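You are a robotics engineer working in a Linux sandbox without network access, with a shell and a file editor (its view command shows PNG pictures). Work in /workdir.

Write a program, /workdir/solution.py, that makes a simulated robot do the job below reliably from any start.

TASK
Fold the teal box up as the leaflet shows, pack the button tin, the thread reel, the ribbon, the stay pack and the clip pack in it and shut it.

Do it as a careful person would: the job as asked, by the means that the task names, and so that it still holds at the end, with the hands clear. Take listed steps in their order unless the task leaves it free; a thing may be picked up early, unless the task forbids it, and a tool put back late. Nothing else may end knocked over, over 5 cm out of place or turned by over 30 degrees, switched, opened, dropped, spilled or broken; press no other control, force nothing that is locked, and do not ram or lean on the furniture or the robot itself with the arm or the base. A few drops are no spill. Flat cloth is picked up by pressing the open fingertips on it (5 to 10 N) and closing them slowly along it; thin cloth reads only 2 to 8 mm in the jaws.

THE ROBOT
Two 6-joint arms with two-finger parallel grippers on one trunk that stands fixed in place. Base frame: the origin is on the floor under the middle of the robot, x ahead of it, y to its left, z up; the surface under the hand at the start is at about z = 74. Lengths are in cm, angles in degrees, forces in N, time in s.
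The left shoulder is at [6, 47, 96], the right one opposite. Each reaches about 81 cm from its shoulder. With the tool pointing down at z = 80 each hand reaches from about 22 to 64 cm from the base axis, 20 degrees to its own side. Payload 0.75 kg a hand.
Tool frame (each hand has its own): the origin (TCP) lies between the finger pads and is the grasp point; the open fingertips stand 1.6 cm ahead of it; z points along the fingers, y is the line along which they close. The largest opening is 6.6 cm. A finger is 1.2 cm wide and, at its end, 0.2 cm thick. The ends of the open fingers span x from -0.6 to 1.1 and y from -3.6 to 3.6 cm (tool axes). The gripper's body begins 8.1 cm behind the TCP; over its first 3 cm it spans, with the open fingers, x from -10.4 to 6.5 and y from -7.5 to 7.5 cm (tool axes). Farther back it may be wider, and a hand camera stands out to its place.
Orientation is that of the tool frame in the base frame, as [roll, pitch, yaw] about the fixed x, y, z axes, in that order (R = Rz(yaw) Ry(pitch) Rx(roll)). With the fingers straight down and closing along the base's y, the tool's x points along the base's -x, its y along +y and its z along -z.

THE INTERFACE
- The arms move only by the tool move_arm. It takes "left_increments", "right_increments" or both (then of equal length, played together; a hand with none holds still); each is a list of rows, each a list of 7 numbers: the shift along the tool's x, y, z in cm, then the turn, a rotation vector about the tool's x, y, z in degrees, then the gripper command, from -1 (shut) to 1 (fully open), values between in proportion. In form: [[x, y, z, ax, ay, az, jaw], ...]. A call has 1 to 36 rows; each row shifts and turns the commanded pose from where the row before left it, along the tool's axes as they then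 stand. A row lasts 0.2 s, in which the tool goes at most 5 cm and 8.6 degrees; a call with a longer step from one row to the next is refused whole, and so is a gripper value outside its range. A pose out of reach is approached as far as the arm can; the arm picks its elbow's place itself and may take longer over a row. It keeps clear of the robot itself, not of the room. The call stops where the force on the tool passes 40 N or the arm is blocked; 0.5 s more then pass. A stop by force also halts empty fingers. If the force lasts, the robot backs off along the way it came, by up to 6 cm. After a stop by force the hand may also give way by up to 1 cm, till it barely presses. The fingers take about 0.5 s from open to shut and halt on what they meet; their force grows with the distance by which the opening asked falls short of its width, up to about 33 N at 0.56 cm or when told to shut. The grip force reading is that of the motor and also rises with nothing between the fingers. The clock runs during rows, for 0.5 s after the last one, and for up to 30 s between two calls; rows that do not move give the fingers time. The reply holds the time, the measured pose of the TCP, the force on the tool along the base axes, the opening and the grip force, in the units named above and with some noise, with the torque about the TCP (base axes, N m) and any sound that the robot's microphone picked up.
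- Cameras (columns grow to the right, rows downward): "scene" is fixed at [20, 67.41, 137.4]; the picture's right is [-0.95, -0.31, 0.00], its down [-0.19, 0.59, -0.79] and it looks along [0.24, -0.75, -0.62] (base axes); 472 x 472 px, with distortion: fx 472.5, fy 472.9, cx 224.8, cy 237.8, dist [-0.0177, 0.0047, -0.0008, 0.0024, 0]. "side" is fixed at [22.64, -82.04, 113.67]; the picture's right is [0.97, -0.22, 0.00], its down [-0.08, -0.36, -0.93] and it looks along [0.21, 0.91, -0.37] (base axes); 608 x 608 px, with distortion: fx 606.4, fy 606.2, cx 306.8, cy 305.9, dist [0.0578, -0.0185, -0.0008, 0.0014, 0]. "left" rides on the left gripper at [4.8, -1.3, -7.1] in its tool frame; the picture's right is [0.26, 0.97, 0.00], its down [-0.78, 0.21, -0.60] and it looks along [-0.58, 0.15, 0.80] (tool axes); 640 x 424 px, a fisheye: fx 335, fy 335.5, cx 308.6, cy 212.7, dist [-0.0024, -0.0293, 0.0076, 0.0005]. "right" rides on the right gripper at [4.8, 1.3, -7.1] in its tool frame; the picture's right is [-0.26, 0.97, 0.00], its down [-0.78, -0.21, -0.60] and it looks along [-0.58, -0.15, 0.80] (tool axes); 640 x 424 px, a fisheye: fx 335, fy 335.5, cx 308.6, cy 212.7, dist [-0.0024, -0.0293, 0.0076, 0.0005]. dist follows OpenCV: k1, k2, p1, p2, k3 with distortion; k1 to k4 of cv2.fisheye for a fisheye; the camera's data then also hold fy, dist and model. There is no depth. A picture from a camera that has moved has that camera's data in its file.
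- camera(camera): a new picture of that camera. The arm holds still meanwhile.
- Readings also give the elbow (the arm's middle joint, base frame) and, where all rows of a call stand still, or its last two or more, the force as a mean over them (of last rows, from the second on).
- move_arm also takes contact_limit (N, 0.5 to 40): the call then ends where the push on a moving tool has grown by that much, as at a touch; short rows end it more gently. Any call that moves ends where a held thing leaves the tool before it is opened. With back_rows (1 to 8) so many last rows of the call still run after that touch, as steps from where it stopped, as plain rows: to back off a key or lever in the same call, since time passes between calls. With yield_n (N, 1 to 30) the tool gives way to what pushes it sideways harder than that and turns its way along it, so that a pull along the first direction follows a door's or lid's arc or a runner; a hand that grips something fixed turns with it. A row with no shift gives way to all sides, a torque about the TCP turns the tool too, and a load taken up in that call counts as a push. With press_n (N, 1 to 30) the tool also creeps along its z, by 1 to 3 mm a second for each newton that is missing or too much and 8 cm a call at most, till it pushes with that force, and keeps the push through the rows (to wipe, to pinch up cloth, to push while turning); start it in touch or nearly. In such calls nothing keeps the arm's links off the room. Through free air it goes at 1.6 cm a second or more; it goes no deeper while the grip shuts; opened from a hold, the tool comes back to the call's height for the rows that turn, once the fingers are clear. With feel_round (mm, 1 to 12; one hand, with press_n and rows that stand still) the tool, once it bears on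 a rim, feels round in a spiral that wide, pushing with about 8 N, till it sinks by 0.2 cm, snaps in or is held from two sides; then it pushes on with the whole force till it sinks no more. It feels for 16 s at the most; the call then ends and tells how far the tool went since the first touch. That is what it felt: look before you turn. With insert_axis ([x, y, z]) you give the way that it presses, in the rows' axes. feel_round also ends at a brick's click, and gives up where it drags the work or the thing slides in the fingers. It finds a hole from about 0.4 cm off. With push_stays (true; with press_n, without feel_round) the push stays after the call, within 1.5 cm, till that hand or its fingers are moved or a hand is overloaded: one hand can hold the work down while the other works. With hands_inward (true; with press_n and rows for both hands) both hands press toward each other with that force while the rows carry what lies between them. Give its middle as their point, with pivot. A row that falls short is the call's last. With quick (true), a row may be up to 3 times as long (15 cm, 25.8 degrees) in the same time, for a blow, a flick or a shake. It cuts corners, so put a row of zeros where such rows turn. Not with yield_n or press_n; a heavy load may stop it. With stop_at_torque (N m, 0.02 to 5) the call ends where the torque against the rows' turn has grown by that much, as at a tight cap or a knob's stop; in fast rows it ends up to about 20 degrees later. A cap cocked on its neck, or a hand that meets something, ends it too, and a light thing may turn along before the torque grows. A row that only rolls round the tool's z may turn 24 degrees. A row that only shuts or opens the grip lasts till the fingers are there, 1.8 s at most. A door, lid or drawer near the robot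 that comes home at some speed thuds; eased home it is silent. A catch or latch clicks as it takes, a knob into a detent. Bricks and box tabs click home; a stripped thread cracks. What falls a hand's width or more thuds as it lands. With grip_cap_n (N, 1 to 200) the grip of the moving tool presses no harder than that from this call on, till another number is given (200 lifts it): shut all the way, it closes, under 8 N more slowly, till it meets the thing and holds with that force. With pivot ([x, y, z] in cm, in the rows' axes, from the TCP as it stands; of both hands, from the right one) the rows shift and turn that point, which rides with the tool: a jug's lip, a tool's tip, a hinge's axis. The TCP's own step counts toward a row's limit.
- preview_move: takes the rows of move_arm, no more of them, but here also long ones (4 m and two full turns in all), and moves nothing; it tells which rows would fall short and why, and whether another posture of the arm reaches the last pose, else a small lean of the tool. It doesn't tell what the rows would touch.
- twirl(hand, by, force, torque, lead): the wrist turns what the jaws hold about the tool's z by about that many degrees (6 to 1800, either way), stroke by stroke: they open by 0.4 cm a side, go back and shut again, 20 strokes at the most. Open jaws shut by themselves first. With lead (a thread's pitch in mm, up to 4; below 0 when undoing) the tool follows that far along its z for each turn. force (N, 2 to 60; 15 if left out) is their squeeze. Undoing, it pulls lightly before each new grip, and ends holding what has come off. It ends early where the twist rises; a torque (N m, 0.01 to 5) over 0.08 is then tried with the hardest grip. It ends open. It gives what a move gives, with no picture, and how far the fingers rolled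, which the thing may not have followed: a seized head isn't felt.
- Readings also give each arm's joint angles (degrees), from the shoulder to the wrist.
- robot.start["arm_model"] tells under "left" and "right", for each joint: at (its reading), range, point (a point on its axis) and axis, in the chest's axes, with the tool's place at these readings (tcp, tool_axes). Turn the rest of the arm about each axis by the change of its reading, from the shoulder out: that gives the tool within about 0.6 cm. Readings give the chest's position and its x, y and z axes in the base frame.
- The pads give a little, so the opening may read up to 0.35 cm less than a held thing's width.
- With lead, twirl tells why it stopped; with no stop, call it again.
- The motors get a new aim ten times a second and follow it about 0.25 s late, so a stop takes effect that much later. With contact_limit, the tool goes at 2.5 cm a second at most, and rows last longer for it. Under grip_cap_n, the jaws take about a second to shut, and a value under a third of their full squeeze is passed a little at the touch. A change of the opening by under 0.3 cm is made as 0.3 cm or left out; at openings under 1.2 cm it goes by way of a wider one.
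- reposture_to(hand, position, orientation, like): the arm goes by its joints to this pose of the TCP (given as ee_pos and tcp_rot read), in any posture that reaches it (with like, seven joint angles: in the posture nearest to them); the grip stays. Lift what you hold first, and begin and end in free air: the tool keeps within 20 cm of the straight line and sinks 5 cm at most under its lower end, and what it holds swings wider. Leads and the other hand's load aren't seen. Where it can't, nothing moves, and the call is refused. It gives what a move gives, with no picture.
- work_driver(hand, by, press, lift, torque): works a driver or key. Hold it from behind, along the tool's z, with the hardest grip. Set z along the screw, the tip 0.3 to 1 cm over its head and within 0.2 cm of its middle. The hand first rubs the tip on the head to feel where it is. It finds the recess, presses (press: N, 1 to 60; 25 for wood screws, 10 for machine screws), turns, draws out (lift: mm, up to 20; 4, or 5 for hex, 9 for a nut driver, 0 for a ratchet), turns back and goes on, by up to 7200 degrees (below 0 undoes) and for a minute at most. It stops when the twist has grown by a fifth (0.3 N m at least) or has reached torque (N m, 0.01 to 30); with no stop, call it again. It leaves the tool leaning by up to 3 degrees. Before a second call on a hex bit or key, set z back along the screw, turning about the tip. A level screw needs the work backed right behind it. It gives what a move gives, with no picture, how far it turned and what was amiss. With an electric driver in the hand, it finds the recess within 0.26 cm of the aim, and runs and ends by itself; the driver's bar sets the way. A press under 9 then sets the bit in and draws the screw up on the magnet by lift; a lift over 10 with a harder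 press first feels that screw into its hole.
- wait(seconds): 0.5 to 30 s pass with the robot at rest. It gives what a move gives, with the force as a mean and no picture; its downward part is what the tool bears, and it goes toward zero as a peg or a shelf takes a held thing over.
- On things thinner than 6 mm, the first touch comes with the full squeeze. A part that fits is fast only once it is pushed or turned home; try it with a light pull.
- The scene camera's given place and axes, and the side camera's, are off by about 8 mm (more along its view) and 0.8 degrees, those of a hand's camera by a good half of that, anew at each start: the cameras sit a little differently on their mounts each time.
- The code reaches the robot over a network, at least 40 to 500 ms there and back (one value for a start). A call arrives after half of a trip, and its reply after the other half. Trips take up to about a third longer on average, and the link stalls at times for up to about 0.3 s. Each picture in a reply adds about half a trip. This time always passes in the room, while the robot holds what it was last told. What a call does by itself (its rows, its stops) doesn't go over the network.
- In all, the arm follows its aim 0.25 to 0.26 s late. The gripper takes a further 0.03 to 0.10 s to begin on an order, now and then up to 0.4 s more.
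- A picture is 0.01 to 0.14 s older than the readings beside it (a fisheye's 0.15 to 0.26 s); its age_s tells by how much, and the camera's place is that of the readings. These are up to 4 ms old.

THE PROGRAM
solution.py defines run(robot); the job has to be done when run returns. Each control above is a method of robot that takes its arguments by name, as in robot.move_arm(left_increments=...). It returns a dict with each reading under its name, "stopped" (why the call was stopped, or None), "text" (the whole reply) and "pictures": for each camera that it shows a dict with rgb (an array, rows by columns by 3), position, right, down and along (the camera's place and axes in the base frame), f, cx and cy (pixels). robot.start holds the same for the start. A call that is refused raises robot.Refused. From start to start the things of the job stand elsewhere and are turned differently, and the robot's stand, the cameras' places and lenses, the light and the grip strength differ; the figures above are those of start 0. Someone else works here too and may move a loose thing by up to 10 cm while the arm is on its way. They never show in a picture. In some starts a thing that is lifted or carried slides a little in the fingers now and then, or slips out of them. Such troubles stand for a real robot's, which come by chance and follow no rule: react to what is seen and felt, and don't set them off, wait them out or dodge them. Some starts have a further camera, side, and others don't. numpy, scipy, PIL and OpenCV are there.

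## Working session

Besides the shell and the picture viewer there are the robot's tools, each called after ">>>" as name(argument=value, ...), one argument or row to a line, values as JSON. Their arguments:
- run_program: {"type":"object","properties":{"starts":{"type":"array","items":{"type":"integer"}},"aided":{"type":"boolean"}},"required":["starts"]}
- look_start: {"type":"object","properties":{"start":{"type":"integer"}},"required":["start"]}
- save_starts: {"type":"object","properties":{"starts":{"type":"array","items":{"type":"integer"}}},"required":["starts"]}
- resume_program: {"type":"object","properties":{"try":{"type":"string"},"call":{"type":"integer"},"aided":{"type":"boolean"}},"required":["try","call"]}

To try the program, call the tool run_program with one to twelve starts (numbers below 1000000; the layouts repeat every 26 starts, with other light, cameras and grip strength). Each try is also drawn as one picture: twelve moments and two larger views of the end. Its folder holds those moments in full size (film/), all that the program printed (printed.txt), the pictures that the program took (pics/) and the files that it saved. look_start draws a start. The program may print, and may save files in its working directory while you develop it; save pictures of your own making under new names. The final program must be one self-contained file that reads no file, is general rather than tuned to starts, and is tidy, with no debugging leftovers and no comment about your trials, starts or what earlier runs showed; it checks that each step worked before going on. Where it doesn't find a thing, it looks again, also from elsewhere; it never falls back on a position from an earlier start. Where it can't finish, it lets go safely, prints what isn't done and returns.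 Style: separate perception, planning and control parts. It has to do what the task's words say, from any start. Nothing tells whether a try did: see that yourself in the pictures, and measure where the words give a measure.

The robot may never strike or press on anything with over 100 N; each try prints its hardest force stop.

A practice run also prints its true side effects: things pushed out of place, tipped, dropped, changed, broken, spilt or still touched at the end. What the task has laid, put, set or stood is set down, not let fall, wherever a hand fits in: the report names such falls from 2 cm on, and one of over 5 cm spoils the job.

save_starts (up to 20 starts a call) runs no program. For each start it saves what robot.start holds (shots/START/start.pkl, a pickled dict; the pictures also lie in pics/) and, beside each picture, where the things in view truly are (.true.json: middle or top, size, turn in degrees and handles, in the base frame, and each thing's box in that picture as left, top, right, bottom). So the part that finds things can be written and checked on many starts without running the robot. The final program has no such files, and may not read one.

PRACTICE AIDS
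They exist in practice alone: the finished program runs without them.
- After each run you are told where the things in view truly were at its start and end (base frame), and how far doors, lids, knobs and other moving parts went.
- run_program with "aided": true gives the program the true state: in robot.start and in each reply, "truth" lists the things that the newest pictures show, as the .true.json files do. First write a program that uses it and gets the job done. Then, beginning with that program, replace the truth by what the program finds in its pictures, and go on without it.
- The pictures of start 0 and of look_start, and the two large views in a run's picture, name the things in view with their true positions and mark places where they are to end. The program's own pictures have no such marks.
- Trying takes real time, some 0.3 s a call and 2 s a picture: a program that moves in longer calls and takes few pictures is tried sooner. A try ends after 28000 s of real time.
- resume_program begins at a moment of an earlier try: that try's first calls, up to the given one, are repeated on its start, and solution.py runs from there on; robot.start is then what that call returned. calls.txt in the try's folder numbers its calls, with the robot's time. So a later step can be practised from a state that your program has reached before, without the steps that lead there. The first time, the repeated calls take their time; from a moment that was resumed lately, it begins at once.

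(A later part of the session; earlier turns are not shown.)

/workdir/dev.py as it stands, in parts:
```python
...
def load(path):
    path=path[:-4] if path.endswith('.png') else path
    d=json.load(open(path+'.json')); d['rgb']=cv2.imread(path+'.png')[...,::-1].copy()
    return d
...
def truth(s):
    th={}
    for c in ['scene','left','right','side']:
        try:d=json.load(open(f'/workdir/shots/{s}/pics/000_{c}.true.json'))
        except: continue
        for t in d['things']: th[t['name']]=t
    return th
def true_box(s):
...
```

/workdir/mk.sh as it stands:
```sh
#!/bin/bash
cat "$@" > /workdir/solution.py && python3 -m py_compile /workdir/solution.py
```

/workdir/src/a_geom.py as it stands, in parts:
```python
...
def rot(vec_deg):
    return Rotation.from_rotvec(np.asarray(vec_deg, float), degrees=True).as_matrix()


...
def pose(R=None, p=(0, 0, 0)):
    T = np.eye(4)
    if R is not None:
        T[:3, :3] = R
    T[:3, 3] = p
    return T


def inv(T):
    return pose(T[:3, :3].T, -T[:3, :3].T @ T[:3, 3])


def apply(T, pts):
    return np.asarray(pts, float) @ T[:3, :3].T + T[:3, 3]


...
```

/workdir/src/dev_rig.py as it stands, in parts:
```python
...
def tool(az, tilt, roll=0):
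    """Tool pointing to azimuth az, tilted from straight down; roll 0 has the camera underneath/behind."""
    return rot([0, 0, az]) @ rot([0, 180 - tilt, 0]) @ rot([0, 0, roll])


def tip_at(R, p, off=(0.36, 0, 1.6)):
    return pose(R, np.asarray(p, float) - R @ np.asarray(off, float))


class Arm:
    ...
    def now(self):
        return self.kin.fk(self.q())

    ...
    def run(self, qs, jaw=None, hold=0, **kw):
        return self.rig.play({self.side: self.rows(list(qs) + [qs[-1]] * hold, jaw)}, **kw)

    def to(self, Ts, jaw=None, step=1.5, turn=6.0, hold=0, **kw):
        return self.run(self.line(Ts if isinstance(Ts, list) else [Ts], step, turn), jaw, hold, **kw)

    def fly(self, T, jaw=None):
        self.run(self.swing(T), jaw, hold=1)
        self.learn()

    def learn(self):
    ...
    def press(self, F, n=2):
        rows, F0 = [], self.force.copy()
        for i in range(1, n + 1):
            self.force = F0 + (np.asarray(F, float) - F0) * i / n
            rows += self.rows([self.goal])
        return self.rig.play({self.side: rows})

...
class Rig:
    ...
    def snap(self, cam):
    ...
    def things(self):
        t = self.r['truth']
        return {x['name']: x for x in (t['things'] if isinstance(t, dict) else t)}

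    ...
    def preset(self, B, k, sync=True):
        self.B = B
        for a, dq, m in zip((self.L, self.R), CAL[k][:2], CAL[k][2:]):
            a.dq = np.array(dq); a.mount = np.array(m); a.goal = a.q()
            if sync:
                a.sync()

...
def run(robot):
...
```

```bash
cd /workdir && cat src/a_geom.py src/dev_ctl.py src/dev_kin.py src/dev_rig.py
```

```text
import numpy as np
import cv2
from scipy.spatial.transform import Rotation
from scipy.optimize import least_squares


def unit(v):
    v = np.asarray(v, float)
    return v / np.linalg.norm(v)


def rot(vec_deg):
    return Rotation.from_rotvec(np.asarray(vec_deg, float), degrees=True).as_matrix()


def rotvec(R):
    return Rotation.from_matrix(R).as_rotvec(degrees=True)


def pose(R=None, p=(0, 0, 0)):
    T = np.eye(4)
    if R is not None:
        T[:3, :3] = R
    T[:3, 3] = p
    return T


def inv(T):
    return pose(T[:3, :3].T, -T[:3, :3].T @ T[:3, 3])


def apply(T, pts):
    return np.asarray(pts, float) @ T[:3, :3].T + T[:3, 3]


class View:
    """One picture with its camera model; T is the camera's pose."""

    def __init__(self, pic):
        self.rgb = np.asarray(pic["rgb"])
        axes = np.array([pic["right"], pic["down"], pic["along"]], float).T
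        self.T = pose(Rotation.from_matrix(axes).as_matrix(), pic["position"])
        self.f = np.array([pic["f"], pic.get("fy", pic["f"])], float)
        self.c = np.array([pic["cx"], pic["cy"]], float)
        self.dist = np.array(pic.get("dist", np.zeros(5)), float)
        self.fisheye = pic.get("model") == "fisheye"

    def project(self, pts, T=None):
        q = apply(inv(self.T if T is None else T), pts)
        x, y, z = q[..., 0], q[..., 1], q[..., 2]
        k = self.dist
        if self.fisheye:
            r = np.hypot(x, y) + 1e-9
            t = np.minimum(np.arctan2(r, z), 1.5)
            t2 = t * t
            s = t * (1 + t2 * (k[0] + t2 * (k[1] + t2 * (k[2] + t2 * k[3])))) / r
            u, v = x * s, y * s
        else:
            z = np.maximum(z, 1e-3)
            x, y = np.clip(x / z, -1.5, 1.5), np.clip(y / z, -1.5, 1.5)
            r2 = x * x + y * y
            s = 1 + r2 * (k[0] + r2 * (k[1] + r2 * k[4]))
            u = x * s + 2 * k[2] * x * y + k[3] * (r2 + 2 * x * x)
            v = y * s + k[2] * (r2 + 2 * y * y) + 2 * k[3] * x * y
        return np.stack([u, v], -1) * self.f + self.c

    def rays(self, px, T=None):
        px = np.asarray(px, float).reshape(-1, 1, 2)
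        K = np.array([[self.f[0], 0, self.c[0]], [0, self.f[1], self.c[1]], [0, 0, 1]])
        if self.fisheye:
            n = cv2.fisheye.undistortPoints(px, K, self.dist[:4])
        else:
            n = cv2.undistortPoints(px, K, self.dist)
        d = np.c_[n.reshape(-1, 2), np.ones(len(px))]
        d /= np.linalg.norm(d, axis=1, keepdims=True)
        return d @ (self.T if T is None else T)[:3, :3].T

    def on_plane(self, px, z, T=None):
        T = self.T if T is None else T
        d = self.rays(px, T)
        return T[:3, 3] + d * ((z - T[2, 3]) / d[:, 2:3])


def tcp_of(r, side):
    return pose(Rotation.from_euler('xyz', r[side + '_tcp_rot'], degrees=True).as_matrix(), r[side + '_ee_pos'])


def rows_between(A, B, jaw, step=3.0, turn=7.0, n=None):
    d = np.linalg.norm(B[:3, 3] - A[:3, 3])
    rv = rotvec(A[:3, :3].T @ B[:3, :3])
    n = n or max(1, int(np.ceil(max(d / step, np.linalg.norm(rv) / turn))))
    rows = []
    for i in range(n):
        R = A[:3, :3] @ rot(rv * i / n)
        rows.append([float(v) for v in (*(R.T @ (B[:3, 3] - A[:3, 3]) / n), *(rv / n), jaw)])
    return rows


def aim(z, x_hint):
    z = unit(z)
    x = unit(np.asarray(x_hint, float) - z * np.dot(z, x_hint))
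    return np.array([x, np.cross(z, x), z]).T


class Kin:
    """Ideal ViperX-like chain, angles as the readings give them (six joints)."""
    UP, FORE, HAND = 30.594, 30.0, 19.98
    LO = np.array([-175, -104, 2, -175, -105, -175.])
    HI = np.array([175, 70, 178, 175, 126, 175.])
    TOOL = np.array([[0, 0, 1.], [0, 1, 0], [-1, 0, 0]])

    def __init__(self, side):
        self.s = 1 if side == 'left' else -1
        self.base = np.array([6.0, 47.0 * self.s, 96.0])

    def chain(self, q):
        s = self.s
        R0 = rot([0, 0, -s * q[0]])
        R1 = R0 @ rot([0, q[1], 0])
        elbow = self.base + R1 @ np.array([6.0, 0, 30.0])
        R2 = R1 @ rot([0, q[2] - 90, 0])
        wrist = elbow + R2[:, 0] * self.FORE
        R4 = R2 @ rot([-s * q[3], 0, 0]) @ rot([0, q[4], 0])
        T = pose(R4 @ rot([-s * q[5], 0, 0]) @ self.TOOL, wrist + R4[:, 0] * self.HAND)
        axes = np.array([[0, 0, -s], R1[:, 1], R1[:, 1], -s * R2[:, 0], R4[:, 1], -s * R4[:, 0]])
        return T, axes, np.array([self.base, self.base, elbow, wrist, wrist, wrist])

    def fk(self, q):
        return self.chain(q)[0]

    def ik(self, T, near=None):
        s = self.s
        w = T[:3, 3] - T[:3, 2] * self.HAND - self.base
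        d = np.linalg.norm(w)
        if d > self.UP + self.FORE - 0.01:
            return None
        az = np.degrees(np.arctan2(w[1], w[0]))
        el = np.degrees(np.arctan2(w[2], np.hypot(w[0], w[1])))
        a = np.degrees(np.arccos((self.UP**2 + d * d - self.FORE**2) / (2 * self.UP * d)))
        b = np.degrees(np.arccos((self.FORE**2 + d * d - self.UP**2) / (2 * self.FORE * d)))
        q1 = 78.69 - el - a
        q2 = 90 - q1 - el + b
        M = (rot([0, 0, az]) @ rot([0, q1 + q2 - 90, 0])).T @ T[:3, :3] @ self.TOOL.T
        e = Rotation.from_matrix(M).as_euler('XYX', degrees=True)
        sols = [np.array([-s * az, q1, q2, *(np.array([-s * (e[0] + f), e[1] * (1 - f / 90), -s * (e[2] + f)]) + 180) % 360 - 180]) for f in (0, 180)]
        if near is None:
            return sols[0]
        return min(sols, key=lambda q: np.abs(q - near).sum())


import pickle
LOG = []
LAG = np.array([[0, 0, 0.12, 0], [0.1, 1.0, 0.3, 0.45], [0, 0.25, 0.3, 0.1], [0, 0.1, 0.15, 0], [0, 0.1, 0.22, 0], [0, 0, 0.2, 0]])
LAG_SD = np.array([[.08, 0, .06, 0], [.25, .25, .15, .2], [.2, .2, .12, .12], [.1, .2, .1, .1], [.1, .15, .1, .1], [.1, 0, .1, 0]])
KP = np.array([43, 265, 227, 40, 70, 30.])
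CAL = {1: ([0.058, -0.061, -0.037, 0.078, 0.031, -2.759], [-0.387, -0.185, 0.366, 1.299, -0.847, 1.426],
           [[0.2591, -0.7769, -0.5739, 4.5398], [0.9659, 0.2084, 0.1539, -0.5631], [0.0, -0.5941, 0.8044, -6.0429], [0.0, 0.0, 0.0, 1.0]],
           [[-0.257, -0.7752, -0.577, 4.5711], [0.9664, -0.2064, -0.1531, 1.7366], [-0.0004, -0.597, 0.8022, -7.0121], [0.0, 0.0, 0.0, 1.0]])}
ABBR = {'left side': 'LS', 'right side': 'RS', 'left front ear': 'LFE', 'right front ear': 'RFE', 'left back ear': 'LBE', 'right back ear': 'RBE',
        'front wall': 'FW', 'wall top': 'WT', 'inner wall': 'IW', 'back wall': 'BW', 'lid': 'LID', 'left lid wing': 'LW', 'right lid wing': 'RW', 'lid flap': 'FL'}


def tool(az, tilt, roll=0):
    """Tool pointing to azimuth az, tilted from straight down; roll 0 has the camera underneath/behind."""
    return rot([0, 0, az]) @ rot([0, 180 - tilt, 0]) @ rot([0, 0, roll])


def tip_at(R, p, off=(0.36, 0, 1.6)):
    return pose(R, np.asarray(p, float) - R @ np.asarray(off, float))


class Arm:
    def __init__(self, rig, side):
        self.rig, self.side, self.kin = rig, side, Kin(side)
        self.dq = np.zeros(6)
        self.mount = None
        self.cmd = self.raw()
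        self.goal = self.q()
        self.lead = np.zeros(6)
        self.lag = LAG.copy()
        self.cov = np.array([np.diag(v**2) for v in LAG_SD])
        self.bias = np.zeros(6)
        self.force = np.zeros(3)
        self.jaw = rig.r[side + '_width'] / 3.3 - 1

    def raw(self):
        return tcp_of(self.rig.r, self.side)

    def q(self):
        """True joint angles."""
        q = np.delete(self.rig.r[self.side + '_joint angles'], 2)
        T0, ax, pt = self.kin.chain(q)
        T = self.raw()
        J = np.c_[np.cross(ax, T0[:3, 3] - pt) * np.pi / 180 / 0.02, ax / 0.05].T
        e = np.r_[(T[:3, 3] - T0[:3, 3]) / 0.02, rotvec(T[:3, :3] @ T0[:3, :3].T) / 0.05]
        return q + np.linalg.solve(J.T @ J + np.eye(6) / 0.04**2, J.T @ e) + self.dq

    def now(self):
        return self.kin.fk(self.q())

    def ik(self, T, near=None):
        q = self.kin.ik(T, self.goal if near is None else near)
        if q is None:
            raise ValueError('out of reach %s %s' % (self.side, T[:3, 3]))
        return q

    def line(self, Ts, step=1.5, turn=6.0):
        qs, A, q = [], self.kin.fk(self.goal), self.goal
        for B in Ts:
            rv = rotvec(A[:3, :3].T @ B[:3, :3])
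            n = max(1, int(np.ceil(max(np.linalg.norm(B[:3, 3] - A[:3, 3]) / step, np.linalg.norm(rv) / turn) - 1e-6)))
            for i in range(1, n + 1):
                q = self.ik(pose(A[:3, :3] @ rot(rv * i / n), A[:3, 3] + (B[:3, 3] - A[:3, 3]) * i / n), q)
                qs.append(q)
            A = B
        return qs

    def swing(self, T, step=3.0, turn=6.0):
        q1 = self.kin.ik(T)
        n = 1
        while True:
            qs = [self.goal + (q1 - self.goal) * i / n for i in range(n + 1)]
            P = [self.kin.fk(q) for q in qs]
            worst = max(max(np.linalg.norm(b[:3, 3] - a[:3, 3]) / step, np.linalg.norm(rotvec(a[:3, :3].T @ b[:3, :3])) / turn) for a, b in zip(P, P[1:]))
            if worst <= 1:
                return qs[1:]
            n = max(n + 1, int(n * worst))

    def rows(self, qs, jaw=None):
        out = []
        jaws = np.broadcast_to(self.jaw if jaw is None else jaw, len(qs))
        for q, j in zip(qs, jaws):
            self.lead = np.clip(self.lead + (q - self.goal) / 0.15, -1, 1)
            self.goal = q
            self.off = (self.lag * self.features(q)).sum(1) + self.bias
            T, ax, pt = self.kin.chain(q)
            self.push = np.degrees(np.cross(ax, (apply(T, [0.36, 0, 1.6]) - pt) / 100) @ self.force / KP)
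            self.lead = np.clip(self.lead, -1, 1)
            B = self.kin.fk(q - self.dq - self.off + self.push)
            D = inv(self.cmd) @ B
            rv = rotvec(D[:3, :3])
            k = min(1, 8.5 / (np.linalg.norm(rv) + 1e-9), 4.9 / (np.linalg.norm(D[:3, 3]) + 1e-9))
            out.append([float(v) for v in (*D[:3, 3] * k, *rv * k, j)])
            self.cmd = self.cmd @ pose(rot(rv * k), D[:3, 3] * k)
            self.jaw = float(j)
        return out

    def run(self, qs, jaw=None, hold=0, **kw):
        return self.rig.play({self.side: self.rows(list(qs) + [qs[-1]] * hold, jaw)}, **kw)

    def to(self, Ts, jaw=None, step=1.5, turn=6.0, hold=0, **kw):
        return self.run(self.line(Ts if isinstance(Ts, list) else [Ts], step, turn), jaw, hold, **kw)

    def fly(self, T, jaw=None):
        self.run(self.swing(T), jaw, hold=1)
        self.learn()

    def learn(self):
        F, e = self.features(self.goal), self.q() - self.goal
        LOG.append(('lag', self.side, F, e + self.off, self.goal.copy()))
        for j in np.flatnonzero(np.abs(self.lead) > 0.99):
            Pf = self.cov[j] @ F[j]
            k = Pf / (F[j] @ Pf + 0.12**2)
            self.lag[j] += k * np.clip(e[j], -1, 1)
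            self.cov[j] += np.diag(LAG_SD[j]**2) * 0.03 - np.outer(k, Pf)

    def features(self, q):
        T, ax, pt = self.kin.chain(q)
        mid = np.array([(pt[1] + pt[2]) / 2, (pt[2] + pt[3]) / 2, pt[3] + 8 * T[:3, 2]])
        m = np.array([[0, 0, 0], [.8, .9, 1], [0, .9, 1], [0, 0, 1], [0, 0, 1], [0, 0, 0]])
        g = np.array([(np.cross(mid - pt[j], [0, 0, -1]) @ ax[j]) @ m[j] for j in range(6)]) / [1, 90, 45, 6, 6, 1]
        return np.c_[np.ones(6), g, -self.lead, -self.lead * np.abs(g)]

    def settle(self, tol=0.12, tries=3):
        for _ in range(tries):
            want = self.goal
            if np.linalg.norm(self.now()[:3, 3] - self.kin.fk(want)[:3, 3]) < tol:
                break
            self.learn()
            self.goal = self.q()
            self.run([want])

    def press(self, F, n=2):
        rows, F0 = [], self.force.copy()
        for i in range(1, n + 1):
            self.force = F0 + (np.asarray(F, float) - F0) * i / n
            rows += self.rows([self.goal])
        return self.rig.play({self.side: rows})

    def sync(self):
        T = self.raw()
        rpy = Rotation.from_matrix(T[:3, :3]).as_euler('xyz', degrees=True)
        self.rig.r = self.rig.robot.reposture_to(hand=self.side, position=[float(v) for v in T[:3, 3]], orientation=[float(v) for v in rpy], like=list(self.rig.r[self.side + '_joint angles']))
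        self.cmd = T
        self.goal = self.q()

    def err(self):
        return self.now()[:3, 3] - self.kin.fk(self.goal)[:3, 3]


class Rig:
    def __init__(self, robot):
        np.set_printoptions(precision=2, suppress=True, linewidth=200)
        self.robot = robot
        self.r = robot.start
        self.arm = {s: Arm(self, s) for s in ('left', 'right')}
        self.L, self.R = self.arm['left'], self.arm['right']
        self.calls = 0

    def play(self, rows, **kw):
        n = max(len(v) for v in rows.values())
        for s in rows:
            rows[s] += [[0, 0, 0, 0, 0, 0, self.arm[s].jaw]] * (n - len(rows[s]))
        for i in range(0, n, 36):
            self.r = r = self.robot.move_arm(**{s + '_increments': v[i:i + 36] for s, v in rows.items()}, **kw)
            self.calls += 1
            extra = [l for l in r['text'].split('\n') if not l.startswith(('t:', 'left_', 'right_', 'chest', 'left joints', 'right joints', 'truth', 'stops so far'))]
            if extra:
                print('   !!', r['t'], extra)
            if r['stopped'] or 'out of reach' in r['text']:
                for s in rows:
                    a = self.arm[s]
                    a.cmd, a.goal = a.raw(), a.q()
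                    a.lead *= 0
                return False
        for s in rows:
            a = self.arm[s]
            LOG.append(('move', s, a.goal.copy(), a.q(), a.lead.copy(), a.bias.copy(), a.cmd.copy(), r['t']))
        return True

    def snap(self, cam):
        r = self.robot.camera(camera=cam)
        self.calls += 1
        LOG.append(('pic', cam, r['pictures'][cam], {k: v for k, v in self.r.items() if k != 'pictures'}, r.get('truth')))
        if 'truth' in r:
            self.r['truth'] = r['truth']
        v = View(r['pictures'][cam])
        if cam in self.arm:
            a = self.arm[cam]
            v.C = inv(a.raw()) @ v.T
            v.q = a.q() - a.dq
            if a.mount is not None:
                v.T = a.now() @ a.mount
        return v

    def things(self):
        t = self.r['truth']
        return {x['name']: x for x in (t['things'] if isinstance(t, dict) else t)}

    def box(self):
        th = self.things()
        b = th['teal box']
        return pose(rot([0, 0, b['yaw']]), [*b['centre'][:2], 74])

    def say(self, tag, a=None):
        th = self.things()
        b = th.get('teal box', {})
        ang = ' '.join('%s%.1f' % (ABBR[n[9:]], t['now']) for n, t in th.items() if n[9:] in ABBR and abs(t['now']) > 0.25)
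        more = '' if a is None else 'tip %s err %s w %.2f' % (apply(inv(self.B) @ a.now(), [0.36, 0, 1.6]), self.B[:3, :3].T @ a.err(), self.r[a.side + '_width'])
        print('%s t%.0f' % (tag, self.r['t']), more, '| box', b.get('centre'), b.get('yaw'), b.get('tilt'), '|', ang)

    def calibrate(self, B):
        self.B = B
        for s, sg in (('left', 1), ('right', -1)):
            self.arm[s].sync()
        for s, sg in (('left', 1), ('right', -1)):
            a = self.arm[s]
            obs = []
            for az, tilt, roll, p in ((-50, 25, 0, (34, 6, 90)), (-25, 30, 60, (33, 3, 87)), (-85, 35, -60, (42, 8, 86))):
                a.fly(pose(tool(az * sg, tilt, roll * sg), [p[0], p[1] * sg + 2, p[2]]), 1)
                v = self.snap(s)
                if a.mount is None:
                    a.mount, e, n = fit_mount(v, v.C, 6.6)
                    v.T = a.now() @ a.mount
                T, i = fit_flat(v, B)
                obs.append((v, i))
            def res(x):
                return np.concatenate([((v.project(i['W'], a.kin.fk(v.q + x) @ a.mount) - i['tg']) * i['nn']).sum(1) / 3 for v, i in obs] + [x / [0.7, 0.7, 0.7, 2, 1.5, 3]])
            r = least_squares(res, np.zeros(6))
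            a.goal = a.goal + r.x
            a.dq = r.x
            print(s, 'dq', a.dq, 'rms', 3 * np.sqrt((r.fun**2).mean()), [i['n'] for v, i in obs], 'bias', a.bias)
            if s == 'left':
                a.fly(pose(tool(-50, 25, 0), [30, 26, 92]))
            else:
                a.fly(pose(tool(50, 25, 0), [32, -18, 92]))

    def preset(self, B, k, sync=True):
        self.B = B
        for a, dq, m in zip((self.L, self.R), CAL[k][:2], CAL[k][2:]):
            a.dq = np.array(dq); a.mount = np.array(m); a.goal = a.q()
            if sync:
                a.sync()

    def save(self):
        pickle.dump(LOG, open('log.pkl', 'wb'))


def run(robot):
    g = Rig(robot)
    try:
        work(g)
    except Exception:
        import traceback
        print(traceback.format_exc()[-600:])
    finally:
        g.save()
```

```bash
cd /workdir && cat src/dev_flat.py exp/e6.py mke.sh mont.py dev.py
```

```text
from scipy.ndimage import map_coordinates
HALF = [(0, -17.06), (3.2, -17.06), None, (4.0, -17.36), (6.7, -17.36), None, (7.5, -17.05), (9.11, -17.05), (9.37, -13.2), None,
        (10.0, -13.05), (13.0, -13.05), (13.98, -11.05), (13.97, -7.6), None, (14.16, -7.2), (14.16, 7.2), None,
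        (13.94, 7.6), (13.96, 10.45), (12.96, 12.45), (10.0, 12.45), None, (10.7, 13.42), (11.75, 14.67), (12.86, 16.7), (12.84, 24.23), (9.43, 25.55), None,
        (8.58, 26.7), (7.5, 29.96), (0, 29.97)]
SLOT = [(3.6, -6.68), (7.1, -6.68), None, (7.1, -7.12), (3.6, -7.12)]


def _outline():
    P, N = [], []
    for a, b in zip(HALF, HALF[1:]):
        if a and b:
            for m in (1, -1):
                A, B = np.array(a) * [m, 1], np.array(b) * [m, 1]
                L = np.linalg.norm(B - A)
                d = (B - A) / L
                for t in np.arange(0.3, L - 0.2, 0.3):
                    P.append([*(A + d * t), 0.3])
                    N.append([m * d[1], -m * d[0], 0])
    return np.array(P), np.array(N)


FP, FN = _outline()


def fit_flat(v, B, T0=None, ranges=(40, 30, 20, 10, 6, 4, 4), prior=0.3):
    P, N = FP, FN
    rgb = v.rgb.astype(np.float32)
    teal = rgb[..., 1] - rgb[..., 0]
    br = rgb.mean(-1)
    T = (v.T if T0 is None else T0).copy()
    Ts = T.copy()
    W = apply(B, P)
    for rng in ranges:
        px = v.project(W, T)
        n = v.project(apply(B, P + 0.05 * N), T) - px
        tt = v.project(apply(B, P + 0.05 * np.cross([0, 0, 1], N)), T) - px
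        tt /= np.linalg.norm(tt, axis=1, keepdims=True) + 1e-9
        n -= tt * (n * tt).sum(1, keepdims=True)
        n /= np.linalg.norm(n, axis=1, keepdims=True) + 1e-9
        s = np.arange(-rng - 4, rng + 4.01, 0.5)
        S = px[:, None] + s[None, :, None] * n[:, None]
        pr = map_coordinates(teal, [S[..., 1], S[..., 0]], order=1, cval=np.nan)
        pb = map_coordinates(br, [S[..., 1], S[..., 0]], order=1, cval=np.nan)
        g = np.nan_to_num(pr[:, 6:-10] + pr[:, 7:-9] - pr[:, 9:-7] - pr[:, 10:-6])
        g = g * np.nan_to_num(pb[:, 16:] > 0.8 * pb[:, :-16])
        k = g.argmax(1)
        i = np.arange(len(P))
        ok = (g[i, k] > 20) & (k > 1) & (k < g.shape[1] - 2)
        kk = np.clip(k, 2, g.shape[1] - 3)
        w = np.stack([g[i, kk + j] for j in range(-2, 3)], 1)
        w = np.maximum(w - 0.6 * w.max(1, keepdims=True), 0) + 1e-6
        tg = px + (s[kk + 8] + 0.5 * (w * np.arange(-2, 3)).sum(1) / w.sum(1))[:, None] * n
        D = inv(Ts) @ T

        def res(x):
            return np.r_[((v.project(W[ok], Ts @ pose(rot(x[3:]), x[:3])) - tg[ok]) * n[ok]).sum(1), x * prior * np.array([3, 3, 3, 1, 1, 1]) * rng / 4]
        r = least_squares(res, np.r_[D[:3, 3], rotvec(D[:3, :3])], loss='cauchy', f_scale=rng / 5)
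        T = Ts @ pose(rot(r.x[3:]), r.x[:3])
    good = np.abs(r.fun[:-6]) < 1.5
    return T, dict(n=int(good.sum()), e=np.median(abs(r.fun[:-6])), W=W[ok][good], tg=tg[ok][good], nn=n[ok][good])


def finger_lines(w):
    P, D, O = [], [], []
    for m in (1, -1):
        p1, p2 = np.array([0.852, m * w / 2, 1.6]), np.array([-0.133, m * w / 2, 1.6])
        for a, d, us, o in ((p1 + [0, m * 0.21, 0], np.array([0.207, m * 0.415, -1]), np.arange(0.3, 3.0, 0.15), [1, m, 0.5]),
                            (p2, p1 - p2, np.arange(0.15, 0.86, 0.07), [0, -m, 1]),
                            (p2, np.array([-0.345, m * 0.092, -1]), np.arange(0.3, 4.0, 0.2), [-1, -m, 0])):
            for u in us:
                P.append(a + d * u); D.append(d); O.append(o)
    return np.array(P), np.array(D), np.array(O, float)


def fit_mount(v, C, w):
    P, D, O = finger_lines(w)
    x = np.zeros(6)
    for rng in (40, 25, 12, 6, 3):
        T = C @ pose(rot(x[3:]), x[:3])
        px = v.project(P, T); tt = v.project(P + 0.01 * D, T) - px; tt /= np.linalg.norm(tt, axis=1, keepdims=True)
        n = np.c_[-tt[:, 1], tt[:, 0]]; o = v.project(P + 0.01 * O, T) - px; n *= np.sign((n * o).sum(1))[:, None]
        s = np.arange(-rng - 3, rng + 3.01, 0.5); S = px[:, None] + s[None, :, None] * n[:, None]
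        pr = map_coordinates(v.rgb[..., 1].astype(np.float32), [S[..., 1], S[..., 0]], order=1, mode='nearest')
        gr = pr[:, 8:-4] + pr[:, 7:-5] - pr[:, 5:-7] - pr[:, 4:-8]; gr = gr * (pr[:, :-12] < 0.7 * pr[:, 12:]) * (pr[:, :-12] < 85)
        k = gr.argmax(1); i = np.arange(len(P)); ok = (gr[i, k] > 25) & (k > 1) & (k < gr.shape[1] - 2)
        kk = np.clip(k, 2, gr.shape[1] - 3); w_ = np.stack([gr[i, kk + j] for j in range(-2, 3)], 1); w_ = np.maximum(w_ - 0.6 * w_.max(1, keepdims=True), 0) + 1e-6
        tg = px + (s[kk + 6] + 0.5 * (w_ * np.arange(-2, 3)).sum(1) / w_.sum(1))[:, None] * n
        r = least_squares(lambda x: np.r_[((v.project(P, C @ pose(rot(x[3:]), x[:3])) - tg) * n).sum(1)[ok], x / np.array([.4, .4, .6, .3, .3, .3])], x, loss='soft_l1', f_scale=rng / 5)
        x = r.x
    return C @ pose(rot(x[3:]), x[:3]), np.median(np.abs(r.fun)), ok.sum()

def work(g):
    L, R = g.L, g.R
    B = pose(rot([0, 0, -2.07]), [39.86, 4.31, 74])
    g.preset(B, 1)
    at = lambda Rm, p, off=(0.36, 0, 1.6): B @ tip_at(Rm, p, off)
    L.fly(pose(tool(-50, 10, 50), [30, 16, 88]))
    Rr = tool(70, 40, 0)
    R.fly(at(Rr, (-3, -5, 5)), -1)
    R.to([at(Rr, (-3, -5, 0.78))], step=0.7)
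    R.press([0, 0, -10]); g.say('R down', R)
    # pad faces +x, tool leans along -y
    Rl = rot([0, -8, 0]) @ tool(-90, 12, 0)
    off = (-0.13, -3.3, 1.6) if (Rl @ [0, -1, 0])[0] < 0 else (-0.13, 3.3, 1.6)
    print(Rl, off)
    off = (0.85, off[1], 1.6)
    def say(t):
        th = g.things(); p = apply(inv(B) @ L.now(), off); d = p - [-9.65, 0, 0.15]
        print('  ', t, p, 'r %.2f a %.1f' % (np.hypot(d[0], d[2]), np.degrees(np.arctan2(d[2], -d[0]))), [th.get('teal box ' + k, {}).get('now') for k in ('left side', 'left front ear')], th['teal box']['centre'], th['teal box']['tilt'], g.r['left_width'], L.q() - L.goal - L.push)
    y = 5
    L.fly(at(Rl, (-15, y, 4), off), 1)
    L.to(at(Rl, (-15, y, 0.7), off), step=0.7); L.learn(); say('above')
    L.to([at(Rl, (-14.7, y, 0.06), off), at(Rl, (-14.2, y, 0.06), off)], step=0.3); say('near')
    L.press(B[:3, :3] @ [4, 0, 0]); say('push')
    for a in (5, 10, 15, 20, 25, 30, 35, 40, 50, 60, 70):
        c, s = np.cos(np.radians(a)), np.sin(np.radians(a))
        L.force = B[:3, :3] @ (4 * np.array([c, 0, -s]) + min(1, a / 20) * np.array([s, 0, c]))
        L.to(at(Rl, (-9.65 - 4.5 * c, y, 0.1 + 4.5 * s), off), step=0.3); say('a %.1f' % a)
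    g.snap('left')
    L.force *= 0
    L.to(at(Rl, (-15, y, 6), off)); say('back')
    g.r = g.robot.wait(seconds=3); say('later')
#!/bin/bash
cd /workdir; ./mk.sh src/a_geom.py src/dev_ctl.py src/dev_kin.py src/dev_flat.py src/dev_rig.py "$@"
#!/usr/bin/env python3
"""mont.py out cols scale files...  (file may be name:x0,y0,x1,y1)"""
import sys,cv2,numpy as np,os
out,cols,W=sys.argv[1],int(sys.argv[2]),int(sys.argv[3])
ims=[]
for f in sys.argv[4:]:
    crop=None
    if ':' in f: f,c=f.split(':'); crop=[int(v) for v in c.split(',')]
    im=cv2.imread(f)
    if crop: im=im[crop[1]:crop[3],crop[0]:crop[2]]
    s=W/im.shape[1]
    im=cv2.resize(im,None,fx=s,fy=s,interpolation=cv2.INTER_CUBIC if s>1 else cv2.INTER_AREA)
    g=float(os.environ.get('G',1))
    if g!=1: im=(255*(im/255.)**g).astype(np.uint8)
    cv2.putText(im,os.path.basename(f)[:-4],(3,14),0,0.5,(0,255,255),1)
    ims.append(im[:,:W])
rows=[]
for i in range(0,len(ims),cols):
    r=ims[i:i+cols];H=max(x.shape[0] for x in r)
    row=np.zeros((H,W*cols,3),np.uint8)
    for j,x in enumerate(r): row[:x.shape[0],j*W:j*W+x.shape[1]]=x
    rows.append(row)
cv2.imwrite(out,np.vstack(rows))
import json,glob,sys,os,pickle
exec(open('/workdir/src/a_geom.py').read())
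np.set_printoptions(precision=2,suppress=True,linewidth=160)
def load(path):
    path=path[:-4] if path.endswith('.png') else path
    d=json.load(open(path+'.json')); d['rgb']=cv2.imread(path+'.png')[...,::-1].copy()
    return d
from scipy.ndimage import map_coordinates
def truth(s):
    th={}
    for c in ['scene','left','right','side']:
        try:d=json.load(open(f'/workdir/shots/{s}/pics/000_{c}.true.json'))
        except: continue
        for t in d['things']: th[t['name']]=t
    return th
def true_box(s):
    th=truth(s)
    m={'teal box':(0,0),'teal box back wall':(0,9.92),'teal box front wall':(0,-9.92),'teal box wall top':(0,-12.5),'teal box left side':(-11.93,0),'teal box left front ear':(-11.9,-10.18),'teal box left back ear':(-11.9,9.87),'teal box left lid wing':(-10.92,19.6),'teal box lid':(0,19.33),'teal box inner wall':(0,-15.06),'teal box right side':(11.93,0)}
    A=np.array([m[k] for k in m if k in th]);B=np.array([th[k]['centre'][:2] for k in m if k in th])
    a=A-A.mean(0);b=B-B.mean(0)
    ang=np.degrees(np.arctan2((a[:,0]*b[:,1]-a[:,1]*b[:,0]).sum(),(a*b).sum()))
    R=rot([0,0,ang]);p=B.mean(0)-R[:2,:2]@A.mean(0)
    return pose(R,[*p,74])
```

View /workdir/start0/pics/000_scene.png

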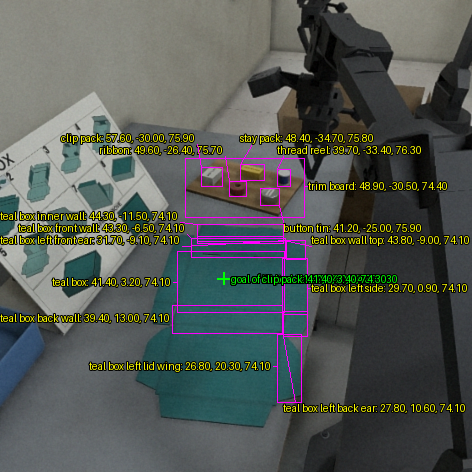

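```bash
cd /workdir && ls v runs/010_start1 runs/010_start1/* | head -80; cat runs/010_start1/printed.txt | cut -c1-220; cat shots/1/pics/000_scene.true.json | head -c 5000
```

```text
runs/010_start1/calls.txt
runs/010_start1/film.png
runs/010_start1/log.pkl
runs/010_start1/printed.txt
runs/010_start1/solution.py

runs/010_start1:
calls.txt
film
film.png
log.pkl
pics
printed.txt
solution.py

runs/010_start1/film:
00_0s.png
01_6s.png
02_6s.png
03_12s.png
04_17s.png
05_22s.png
06_22s.png
07_28s.png
08_35s.png
09_40s.png
10_40s.png
11_40s.png

runs/010_start1/pics:
000_left.json
000_left.png
000_right.json
000_right.png
000_scene.json
000_scene.png
000_side.json
000_side.png
028_left.json
028_left.png

v:
a.png
b.png
blank.png
c.png
cal.pkl
m1.png
m2.png
R down t15 tip [-3.03 -5.03  0.72] err [-0.03 -0.03 -0.05] w 0.00 | box [39.9, 4.3, 74.1] -2.0 0 | 
[[ 0.03  0.99  0.14]
 [ 0.98  0.   -0.21]
 [-0.21  0.14 -0.97]] (-0.13, -3.3, 1.6)
   above [-14.91   4.72   0.88] r 5.31 a 7.9 [0.0, 0.0] [39.9, 4.3, 74.1] 0 6.6 [ 0.06 -0.17 -0.08  0.06 -0.4   0.25]
   near [-14.75   5.12   0.02] r 5.11 a -1.5 [0.0, 0.0] [39.9, 4.3, 74.1] 0 6.6 [ 0.4  -0.15  0.39  0.69  0.35 -0.63]
   push [-13.88   5.5    0.03] r 4.23 a -1.7 [0.0, 0.0] [40.0, 4.3, 74.1] 0 6.6 [ 1.17  0.03  0.43  0.84  0.73 -0.81]
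   a 5.0 [-13.65   5.61   0.18] r 4.00 a 0.5 [0.0, 0.0] [40.1, 4.2, 74.1] 0 6.6 [ 1.06  0.44  0.34  0.2   0.49 -0.29]
   a 10.0 [-12.64   5.87   0.85] r 3.07 a 13.1 [-0.0, 0.0] [40.1, 4.2, 74.1] 0 6.6 [-0.17  0.17  0.1   0.07  0.46 -0.31]
   a 15.0 [-12.66   5.86   1.2 ] r 3.19 a 19.3 [-0.0, 0.0] [40.1, 4.2, 74.1] 0 6.6 [-0.04  0.14  0.22  0.13  0.34 -0.35]
   a 20.0 [-12.61   5.9    1.44] r 3.23 a 23.6 [-0.0, 0.0] [40.1, 4.2, 74.1] 0 6.6 [ 0.02  0.25  0.36  0.18  0.1  -0.35]
   a 25.0 [-12.42   5.88   1.82] r 3.24 a 31.1 [-0.0, 0.0] [40.1, 4.2, 74.1] 0 6.6 [-0.03  0.26  0.19  0.19  0.22 -0.39]
   a 30.0 [-12.35   5.9    2.06] r 3.31 a 35.2 [-0.0, 0.0] [40.1, 4.2, 74.1] 0 6.6 [ 0.05  0.28  0.36  0.16 -0.05 -0.21]
   a 35.0 [-12.19   5.97   2.34] r 3.35 a 40.8 [-0.0, 0.0] [40.1, 4.2, 74.1] 0 6.6 [-0.01  0.21  0.53  0.16 -0.23 -0.25]
   a 40.0 [-11.99   5.95   2.63] r 3.41 a 46.6 [0.0, 0.0] [40.1, 4.2, 74.1] 0 6.6 [ 0.03  0.32  0.23  0.    0.15 -0.16]
   a 50.0 [-11.62   5.89   3.09] r 3.54 a 56.1 [0.0, 0.0] [40.1, 4.2, 74.1] 0 6.6 [ 0.12  0.29  0.34 -0.14 -0.14  0.19]
   a 60.0 [-11.17   6.     3.45] r 3.64 a 65.3 [0.0, 0.0] [40.1, 4.2, 74.1] 0 6.6 [ 0.04  0.19  0.51 -0.3  -0.13  0.28]
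   a 70.0 [-10.67   5.82   3.94] r 3.92 a 74.9 [0.0, 0.0] [40.1, 4.2, 74.1] 0 6.6 [ 0.01 -0.01  0.32  0.08  0.08 -0.01]
   back [-14.99   4.97   5.85] r 7.81 a 46.9 [0.0, 0.0] [40.1, 4.2, 74.1] 0 6.6 [-0.06  0.33 -0.22  0.23  0.1  -0.2 ]
   later [-15.     5.01   5.82] r 7.80 a 46.7 [0.0, 0.0] [40.1, 4.2, 74.1] 0 6.6 [-0.05  0.35 -0.19  0.15  0.11 -0.17]
{"time_s": 0.0, "things": [{"name": "teal box", "centre": [39.9, 4.3, 74.1], "size": [19.3, 15.3, 0.3], "yaw": -2.0, "tilt": 0, "foot_top_z": [74.0, 74.3], "box": [214, 242, 327, 322]}, {"name": "button tin", "centre": [37.5, -25.6, 75.9], "size": [4.3, 4.3, 2.2], "yaw": -111.0, "tilt": 0, "foot_top_z": [74.8, 77.0], "box": [308, 183, 326, 200]}, {"name": "teal box inside", "top": [39.9, 4.5, 74.3], "size": [16.6, 11.6], "yaw": -2.0}, {"name": "thread reel", "centre": [34.4, -33.7, 76.3], "size": [3.0, 3.0, 3.0], "yaw": -111.0, "tilt": 0, "foot_top_z": [74.8, 77.8], "box": [329, 167, 338, 183]}, {"name": "ribbon", "centre": [45.5, -28.7, 75.7], "size": [4.2, 4.2, 1.8], "yaw": -111.0, "tilt": 0, "foot_top_z": [74.8, 76.6], "box": [281, 172, 298, 186]}, {"name": "stay pack", "centre": [42.6, -36.6, 75.8], "size": [5.5, 2.8, 2.0], "yaw": -21.0, "tilt": 0, "foot_top_z": [74.8, 76.8], "box": [295, 155, 319, 173]}, {"name": "clip pack", "centre": [52.6, -33.8, 75.9], "size": [5.0, 3.4, 2.2], "yaw": -111.0, "tilt": 0, "foot_top_z": [74.8, 77.0], "box": [258, 153, 279, 172]}, {"name": "teal box left front ear", "centre": [27.6, -5.4, 74.1], "handles": [[28.4, -7.7, 74.1]], "moves": "turns", "axis": [-1.0, 0.04, 0.0], "pivot": [27.6, -2.6, 74.1], "now": -0.0, "shut_open": [90.0, 0.0], "box": [328, 250, 351, 273]}, {"name": "teal box left side", "centre": [28.0, 4.7, 74.1], "moves": "turns", "axis": [0.04, 1.0, 0.0], "pivot": [30.2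, 4.7, 74.1], "now": 0.0, "shut_open": [90.0, 0.0], "box": [308, 267, 348, 328]}, {"name": "teal box front wall", "centre": [39.5, -5.6, 74.1], "moves": "turns", "axis": [-1.0, 0.04, 0.0], "pivot": [39.6, -3.4, 74.1], "now": -0.0, "shut_open": [90.0, 0.0], "box": [243, 229, 333, 267]}, {"name": "teal box wall top", "centre": [39.4, -8.2, 74.1], "moves": "turns", "axis": [-1.0, 0.04, 0.0], "pivot": [39.4, -7.9, 74.1], "now": -0.0, "shut_open": [90.0, 0.0], "box": [251, 228, 332, 252]}, {"name": "teal box inner wall", "centre": [39.3, -10.7, 74.1], "handles": [[39.3, -12.2, 74.1]], "moves": "turns", "axis": [-1.0, 0.04, 0.0], "pivot": [39.4, -8.5, 74.1], "now": 0.0, "shut_open": [90.0, 0.0], "box": [252, 217, 335, 251]}, {"name": "teal box left back ear", "centre": [28.3, 14.6, 74.1], "handles": [[29.3, 16.5, 74.1]], "moves": "turns", "axis": [1.0, -0.04, 0.0], "pivot": [28.2, 12.1, 74.1], "now": 0.0, "shut_open": [90.0, 0.0], "box": [301, 321, 330, 349]}, {"name": "trim board", "centre": [44.0, -32.6, 74.4], "size": [17.0, 25.0, 0.8], "yaw": -111.0, "tilt": 0, "foot_top_z": [74.0, 74.8], "box": [242, 145, 346, 213]}, {"name": "teal box back wall", "centre": [40.2, 14.2, 74.1], "moves": "turns", "axis": [1.0, -0.04, 0.0], "pivot": [40.1, 12.0, 74.1], "now": -0.0, "shut_open": [90.0, 0.0], "box": [204, 290, 307, 341]}, {"name": "teal box right front ear", "centre": [51.4, -6.3, 74.1], "handles": [[50.9, -8.5, 74.1]], "moves": "turns", "axis": [-1.0, 0.04, 0.0], "pivot": [51.6, -3.5, 74.1], "now": -0.0, "shut_open": [90.0, 0.0], "box": [224, 223, 249, 242]}]}
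```

```bash
cd /workdir && python3 - <<'E'
import json,glob
from dev import *
best=[]
for s in range(26):
    for c in ['scene','side','left','right']:
        try:d=json.load(open(f'shots/{s}/pics/000_{c}.true.json'))
        except: continue
        for t in d['things']:
            if 'leaflet' in t['name']:
                b=t['box'];best.append(((b[2]-b[0])*(b[3]-b[1]),s,c,b))
print(sorted(best)[::-1][:5])
th={}
for s in range(26):
    for k,t in truth(s).items():
        if k not in th: th[k]=(s,t)
for k,(s,t) in th.items():
    B=true_box(s)
    o={kk:(apply(inv(B),t[kk]).round(2).tolist() if kk in('centre','pivot','handles') else t[kk]) for kk in t if kk not in ('box','name','foot_top_z')}
    print(k,o)
E
ls runs/003_start0/pics runs/004_start0/pics
```

```text
[]
teal box {'centre': [0.02, -0.04, 0.1], 'size': [19.3, 15.3, 0.3], 'yaw': 11.0, 'tilt': 0}
button tin {'centre': [-5.7, -27.66, 1.9], 'size': [4.3, 4.3, 2.2], 'yaw': -100.0, 'tilt': 0}
teal box inside {'top': [41.4, 3.4, 74.3], 'size': [16.6, 11.6], 'yaw': 11.0}
thread reel {'centre': [-8.82, -35.6, 2.3], 'size': [3.0, 3.0, 3.0], 'yaw': -100.0, 'tilt': 0}
ribbon {'centre': [2.26, -30.68, 1.7], 'size': [4.2, 4.2, 1.8], 'yaw': -100.0, 'tilt': 0}
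stay pack {'centre': [-0.55, -38.58, 1.8], 'size': [5.5, 2.8, 2.0], 'yaw': -10.0, 'tilt': 0}
clip pack {'centre': [9.4, -35.78, 1.9], 'size': [5.0, 3.4, 2.2], 'yaw': -100.0, 'tilt': 0}
teal box left side {'centre': [-11.9, -0.01, 0.1], 'moves': 'turns', 'axis': [-0.2, 0.98, 0.0], 'pivot': [-9.67, -0.05, 0.1], 'now': 0.0, 'shut_open': [90.0, 0.0]}
teal box left front ear {'centre': [-11.9, -10.2, 0.1], 'handles': [[-10.92, -12.44, 0.1]], 'moves': 'turns', 'axis': [-0.98, -0.2, 0.0], 'pivot': [-11.94, -7.34, 0.1], 'now': -0.0, 'shut_open': [90.0, 0.0]}
teal box left back ear {'centre': [-11.86, 9.88, 0.1], 'handles': [[-10.98, 11.74, 0.1]], 'moves': 'turns', 'axis': [0.98, 0.2, 0.0], 'pivot': [-11.96, 7.35, 0.1], 'now': 0.0, 'shut_open': [90.0, 0.0]}
teal box front wall {'centre': [-0.02, -9.93, 0.1], 'moves': 'turns', 'axis': [-0.98, -0.2, 0.0], 'pivot': [0.02, -7.69, 0.1], 'now': -0.0, 'shut_open': [90.0, 0.0]}
teal box wall top {'centre': [-0.02, -12.48, 0.1], 'moves': 'turns', 'axis': [-0.98, -0.2, 0.0], 'pivot': [0.04, -12.18, 0.1], 'now': -0.0, 'shut_open': [90.0, 0.0]}
teal box back wall {'centre': [-0.02, 9.96, 0.1], 'moves': 'turns', 'axis': [0.98, 0.2, 0.0], 'pivot': [0.04, 7.7, 0.1], 'now': -0.0, 'shut_open': [90.0, 0.0]}
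teal box inner wall {'centre': [-0.02, -15.03, 0.1], 'handles': [[0.0, -16.46, 0.1]], 'moves': 'turns', 'axis': [-0.98, -0.2, 0.0], 'pivot': [0.02, -12.79, 0.1], 'now': 0.0, 'shut_open': [90.0, 0.0]}
teal box left lid wing {'centre': [-10.94, 19.59, 0.1], 'handles': [[-12.06, 20.63, 0.1]], 'moves': 'turns', 'axis': [-0.2, 0.98, 0.0], 'pivot': [-9.16, 19.33, 0.1], 'now': 0.0, 'shut_open': [90.0, 0.0]}
trim board {'centre': [0.77, -34.56, 0.4], 'size': [17.0, 25.0, 0.8], 'yaw': -100.0, 'tilt': 0}
teal box right front ear {'centre': [11.91, -10.18, 0.1], 'handles': [[11.49, -12.4, 0.1]], 'moves': 'turns', 'axis': [-1.0, 0.04, 0.0], 'pivot': [12.01, -7.38, 0.1], 'now': -0.0, 'shut_open': [90.0, 0.0]}
teal box lid {'centre': [-0.01, 19.31, 0.1], 'moves': 'turns', 'axis': [0.86, 0.52, 0.0], 'pivot': [-0.01, 12.17, 0.1], 'now': -0.0, 'shut_open': [90.0, 0.0]}
teal box right side {'centre': [11.94, -0.03, 0.1], 'moves': 'turns', 'axis': [0.3, -0.95, 0.0], 'pivot': [9.63, -0.04, 0.1], 'now': 0.0, 'shut_open': [90.0, 0.0]}
runs/003_start0/pics:
000_left.json
000_left.png
000_right.json
000_right.png
000_scene.json
000_scene.png
000_side.json
000_side.png
033_left.json
033_left.png
036_left.json
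036_left.png

runs/004_start0/pics:
000_left.json
000_left.png
000_right.json
000_right.png
000_scene.json
000_scene.png
000_side.json
000_side.png
002_left.json
002_left.png
004_left.json
004_left.png
007_left.json
007_left.png
011_left.json
011_left.png
015_left.json
015_left.png
019_left.json
019_left.png
021_right.json
021_right.png
022_side.json
022_side.png
025_right.json
025_right.png
026_side.json
026_side.png
030_right.json
030_right.png
031_side.json
031_side.png
032_scene.json
032_scene.png
```

```bash
cd /workdir && ./mont.py v/a.png 3 500 runs/004_start0/pics/00{2,4,7}_left.png runs/004_start0/pics/01{1,5,9}_left.png
```

```text
(no output)
```

View /workdir/v/a.png

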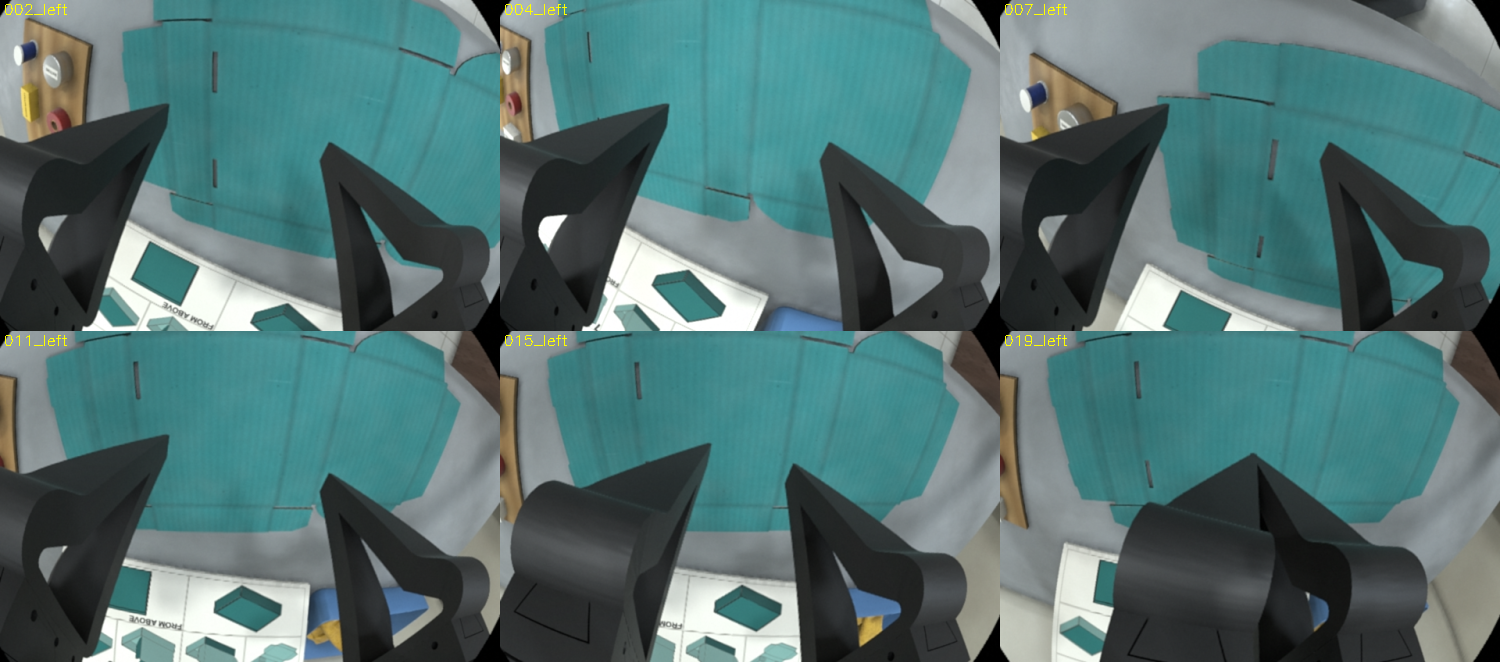

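```bash
cd /workdir && cat > exp/e7.py <<'E'

def work(g):
    L, R = g.L, g.R
    B = pose(rot([0, 0, -2.07]), [39.86, 4.31, 74])
    g.preset(B, 1)
    at = lambda Rm, p, off=(0.36, 0, 1.6): B @ tip_at(Rm, p, off)
    R0 = tool(-90, 0, 0)
    sg = 1 if (R0 @ [0, 1, 0])[0] > 0 else -1      # inner finger is on +x
    def tips():
        w = g.r['left_width']; T = inv(g.B) @ L.now()
        return apply(T, [0.36, sg * w / 2, 1.6]), apply(T, [0.36, -sg * w / 2, 1.6])
    def say(t):
        th = g.things(); i, o = tips()
        print(t, 'in', i, 'out', o, [th.get('teal box ' + k, {}).get('now') for k in ('left side', 'left front ear')], th['teal box']['centre'], th['teal box']['yaw'], th['teal box']['tilt'], g.r['left_width'], g.r['left_gripper_force'])
    y = 0
    w = 5.9
    off = (0.36, sg * w / 2, 1.6)
    Ra = lambda a: rot([0, a, 0]) @ R0
    L.fly(at(Ra(-2), (-8.8, y, 4), off), w / 3.3 - 1)
    L.to(at(Ra(-2), (-8.8, y, 0.9), off), step=0.7); L.learn(); say('above')
    L.to(at(Ra(-2), (-8.8, y, 0.3), off), step=0.3); say('down')
    L.press([0, 0, -10]); say('press')
    off = (0.36, sg * 5.3 / 2, 1.6)
    L.to(at(Ra(-2), (-8.8, y, 0.3), off), -1, hold=5, grip_cap_n=7); say('close')
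    for a in (2, 6, 10, 15, 20, 30, 40):
        L.to(at(Ra(a), (-8.8, y, 0.3), off), turn=2); say('a %d' % a)
    g.snap('left'); g.snap('scene')
    L.run([L.goal] * 3, 1); say('open')
    L.force *= 0
    L.to(at(Ra(30), (-9.3, y, 6), off)); say('back')
    g.r = g.robot.wait(seconds=3); say('later')
E
./mke.sh exp/e7.py
```

```text
(no output)
```

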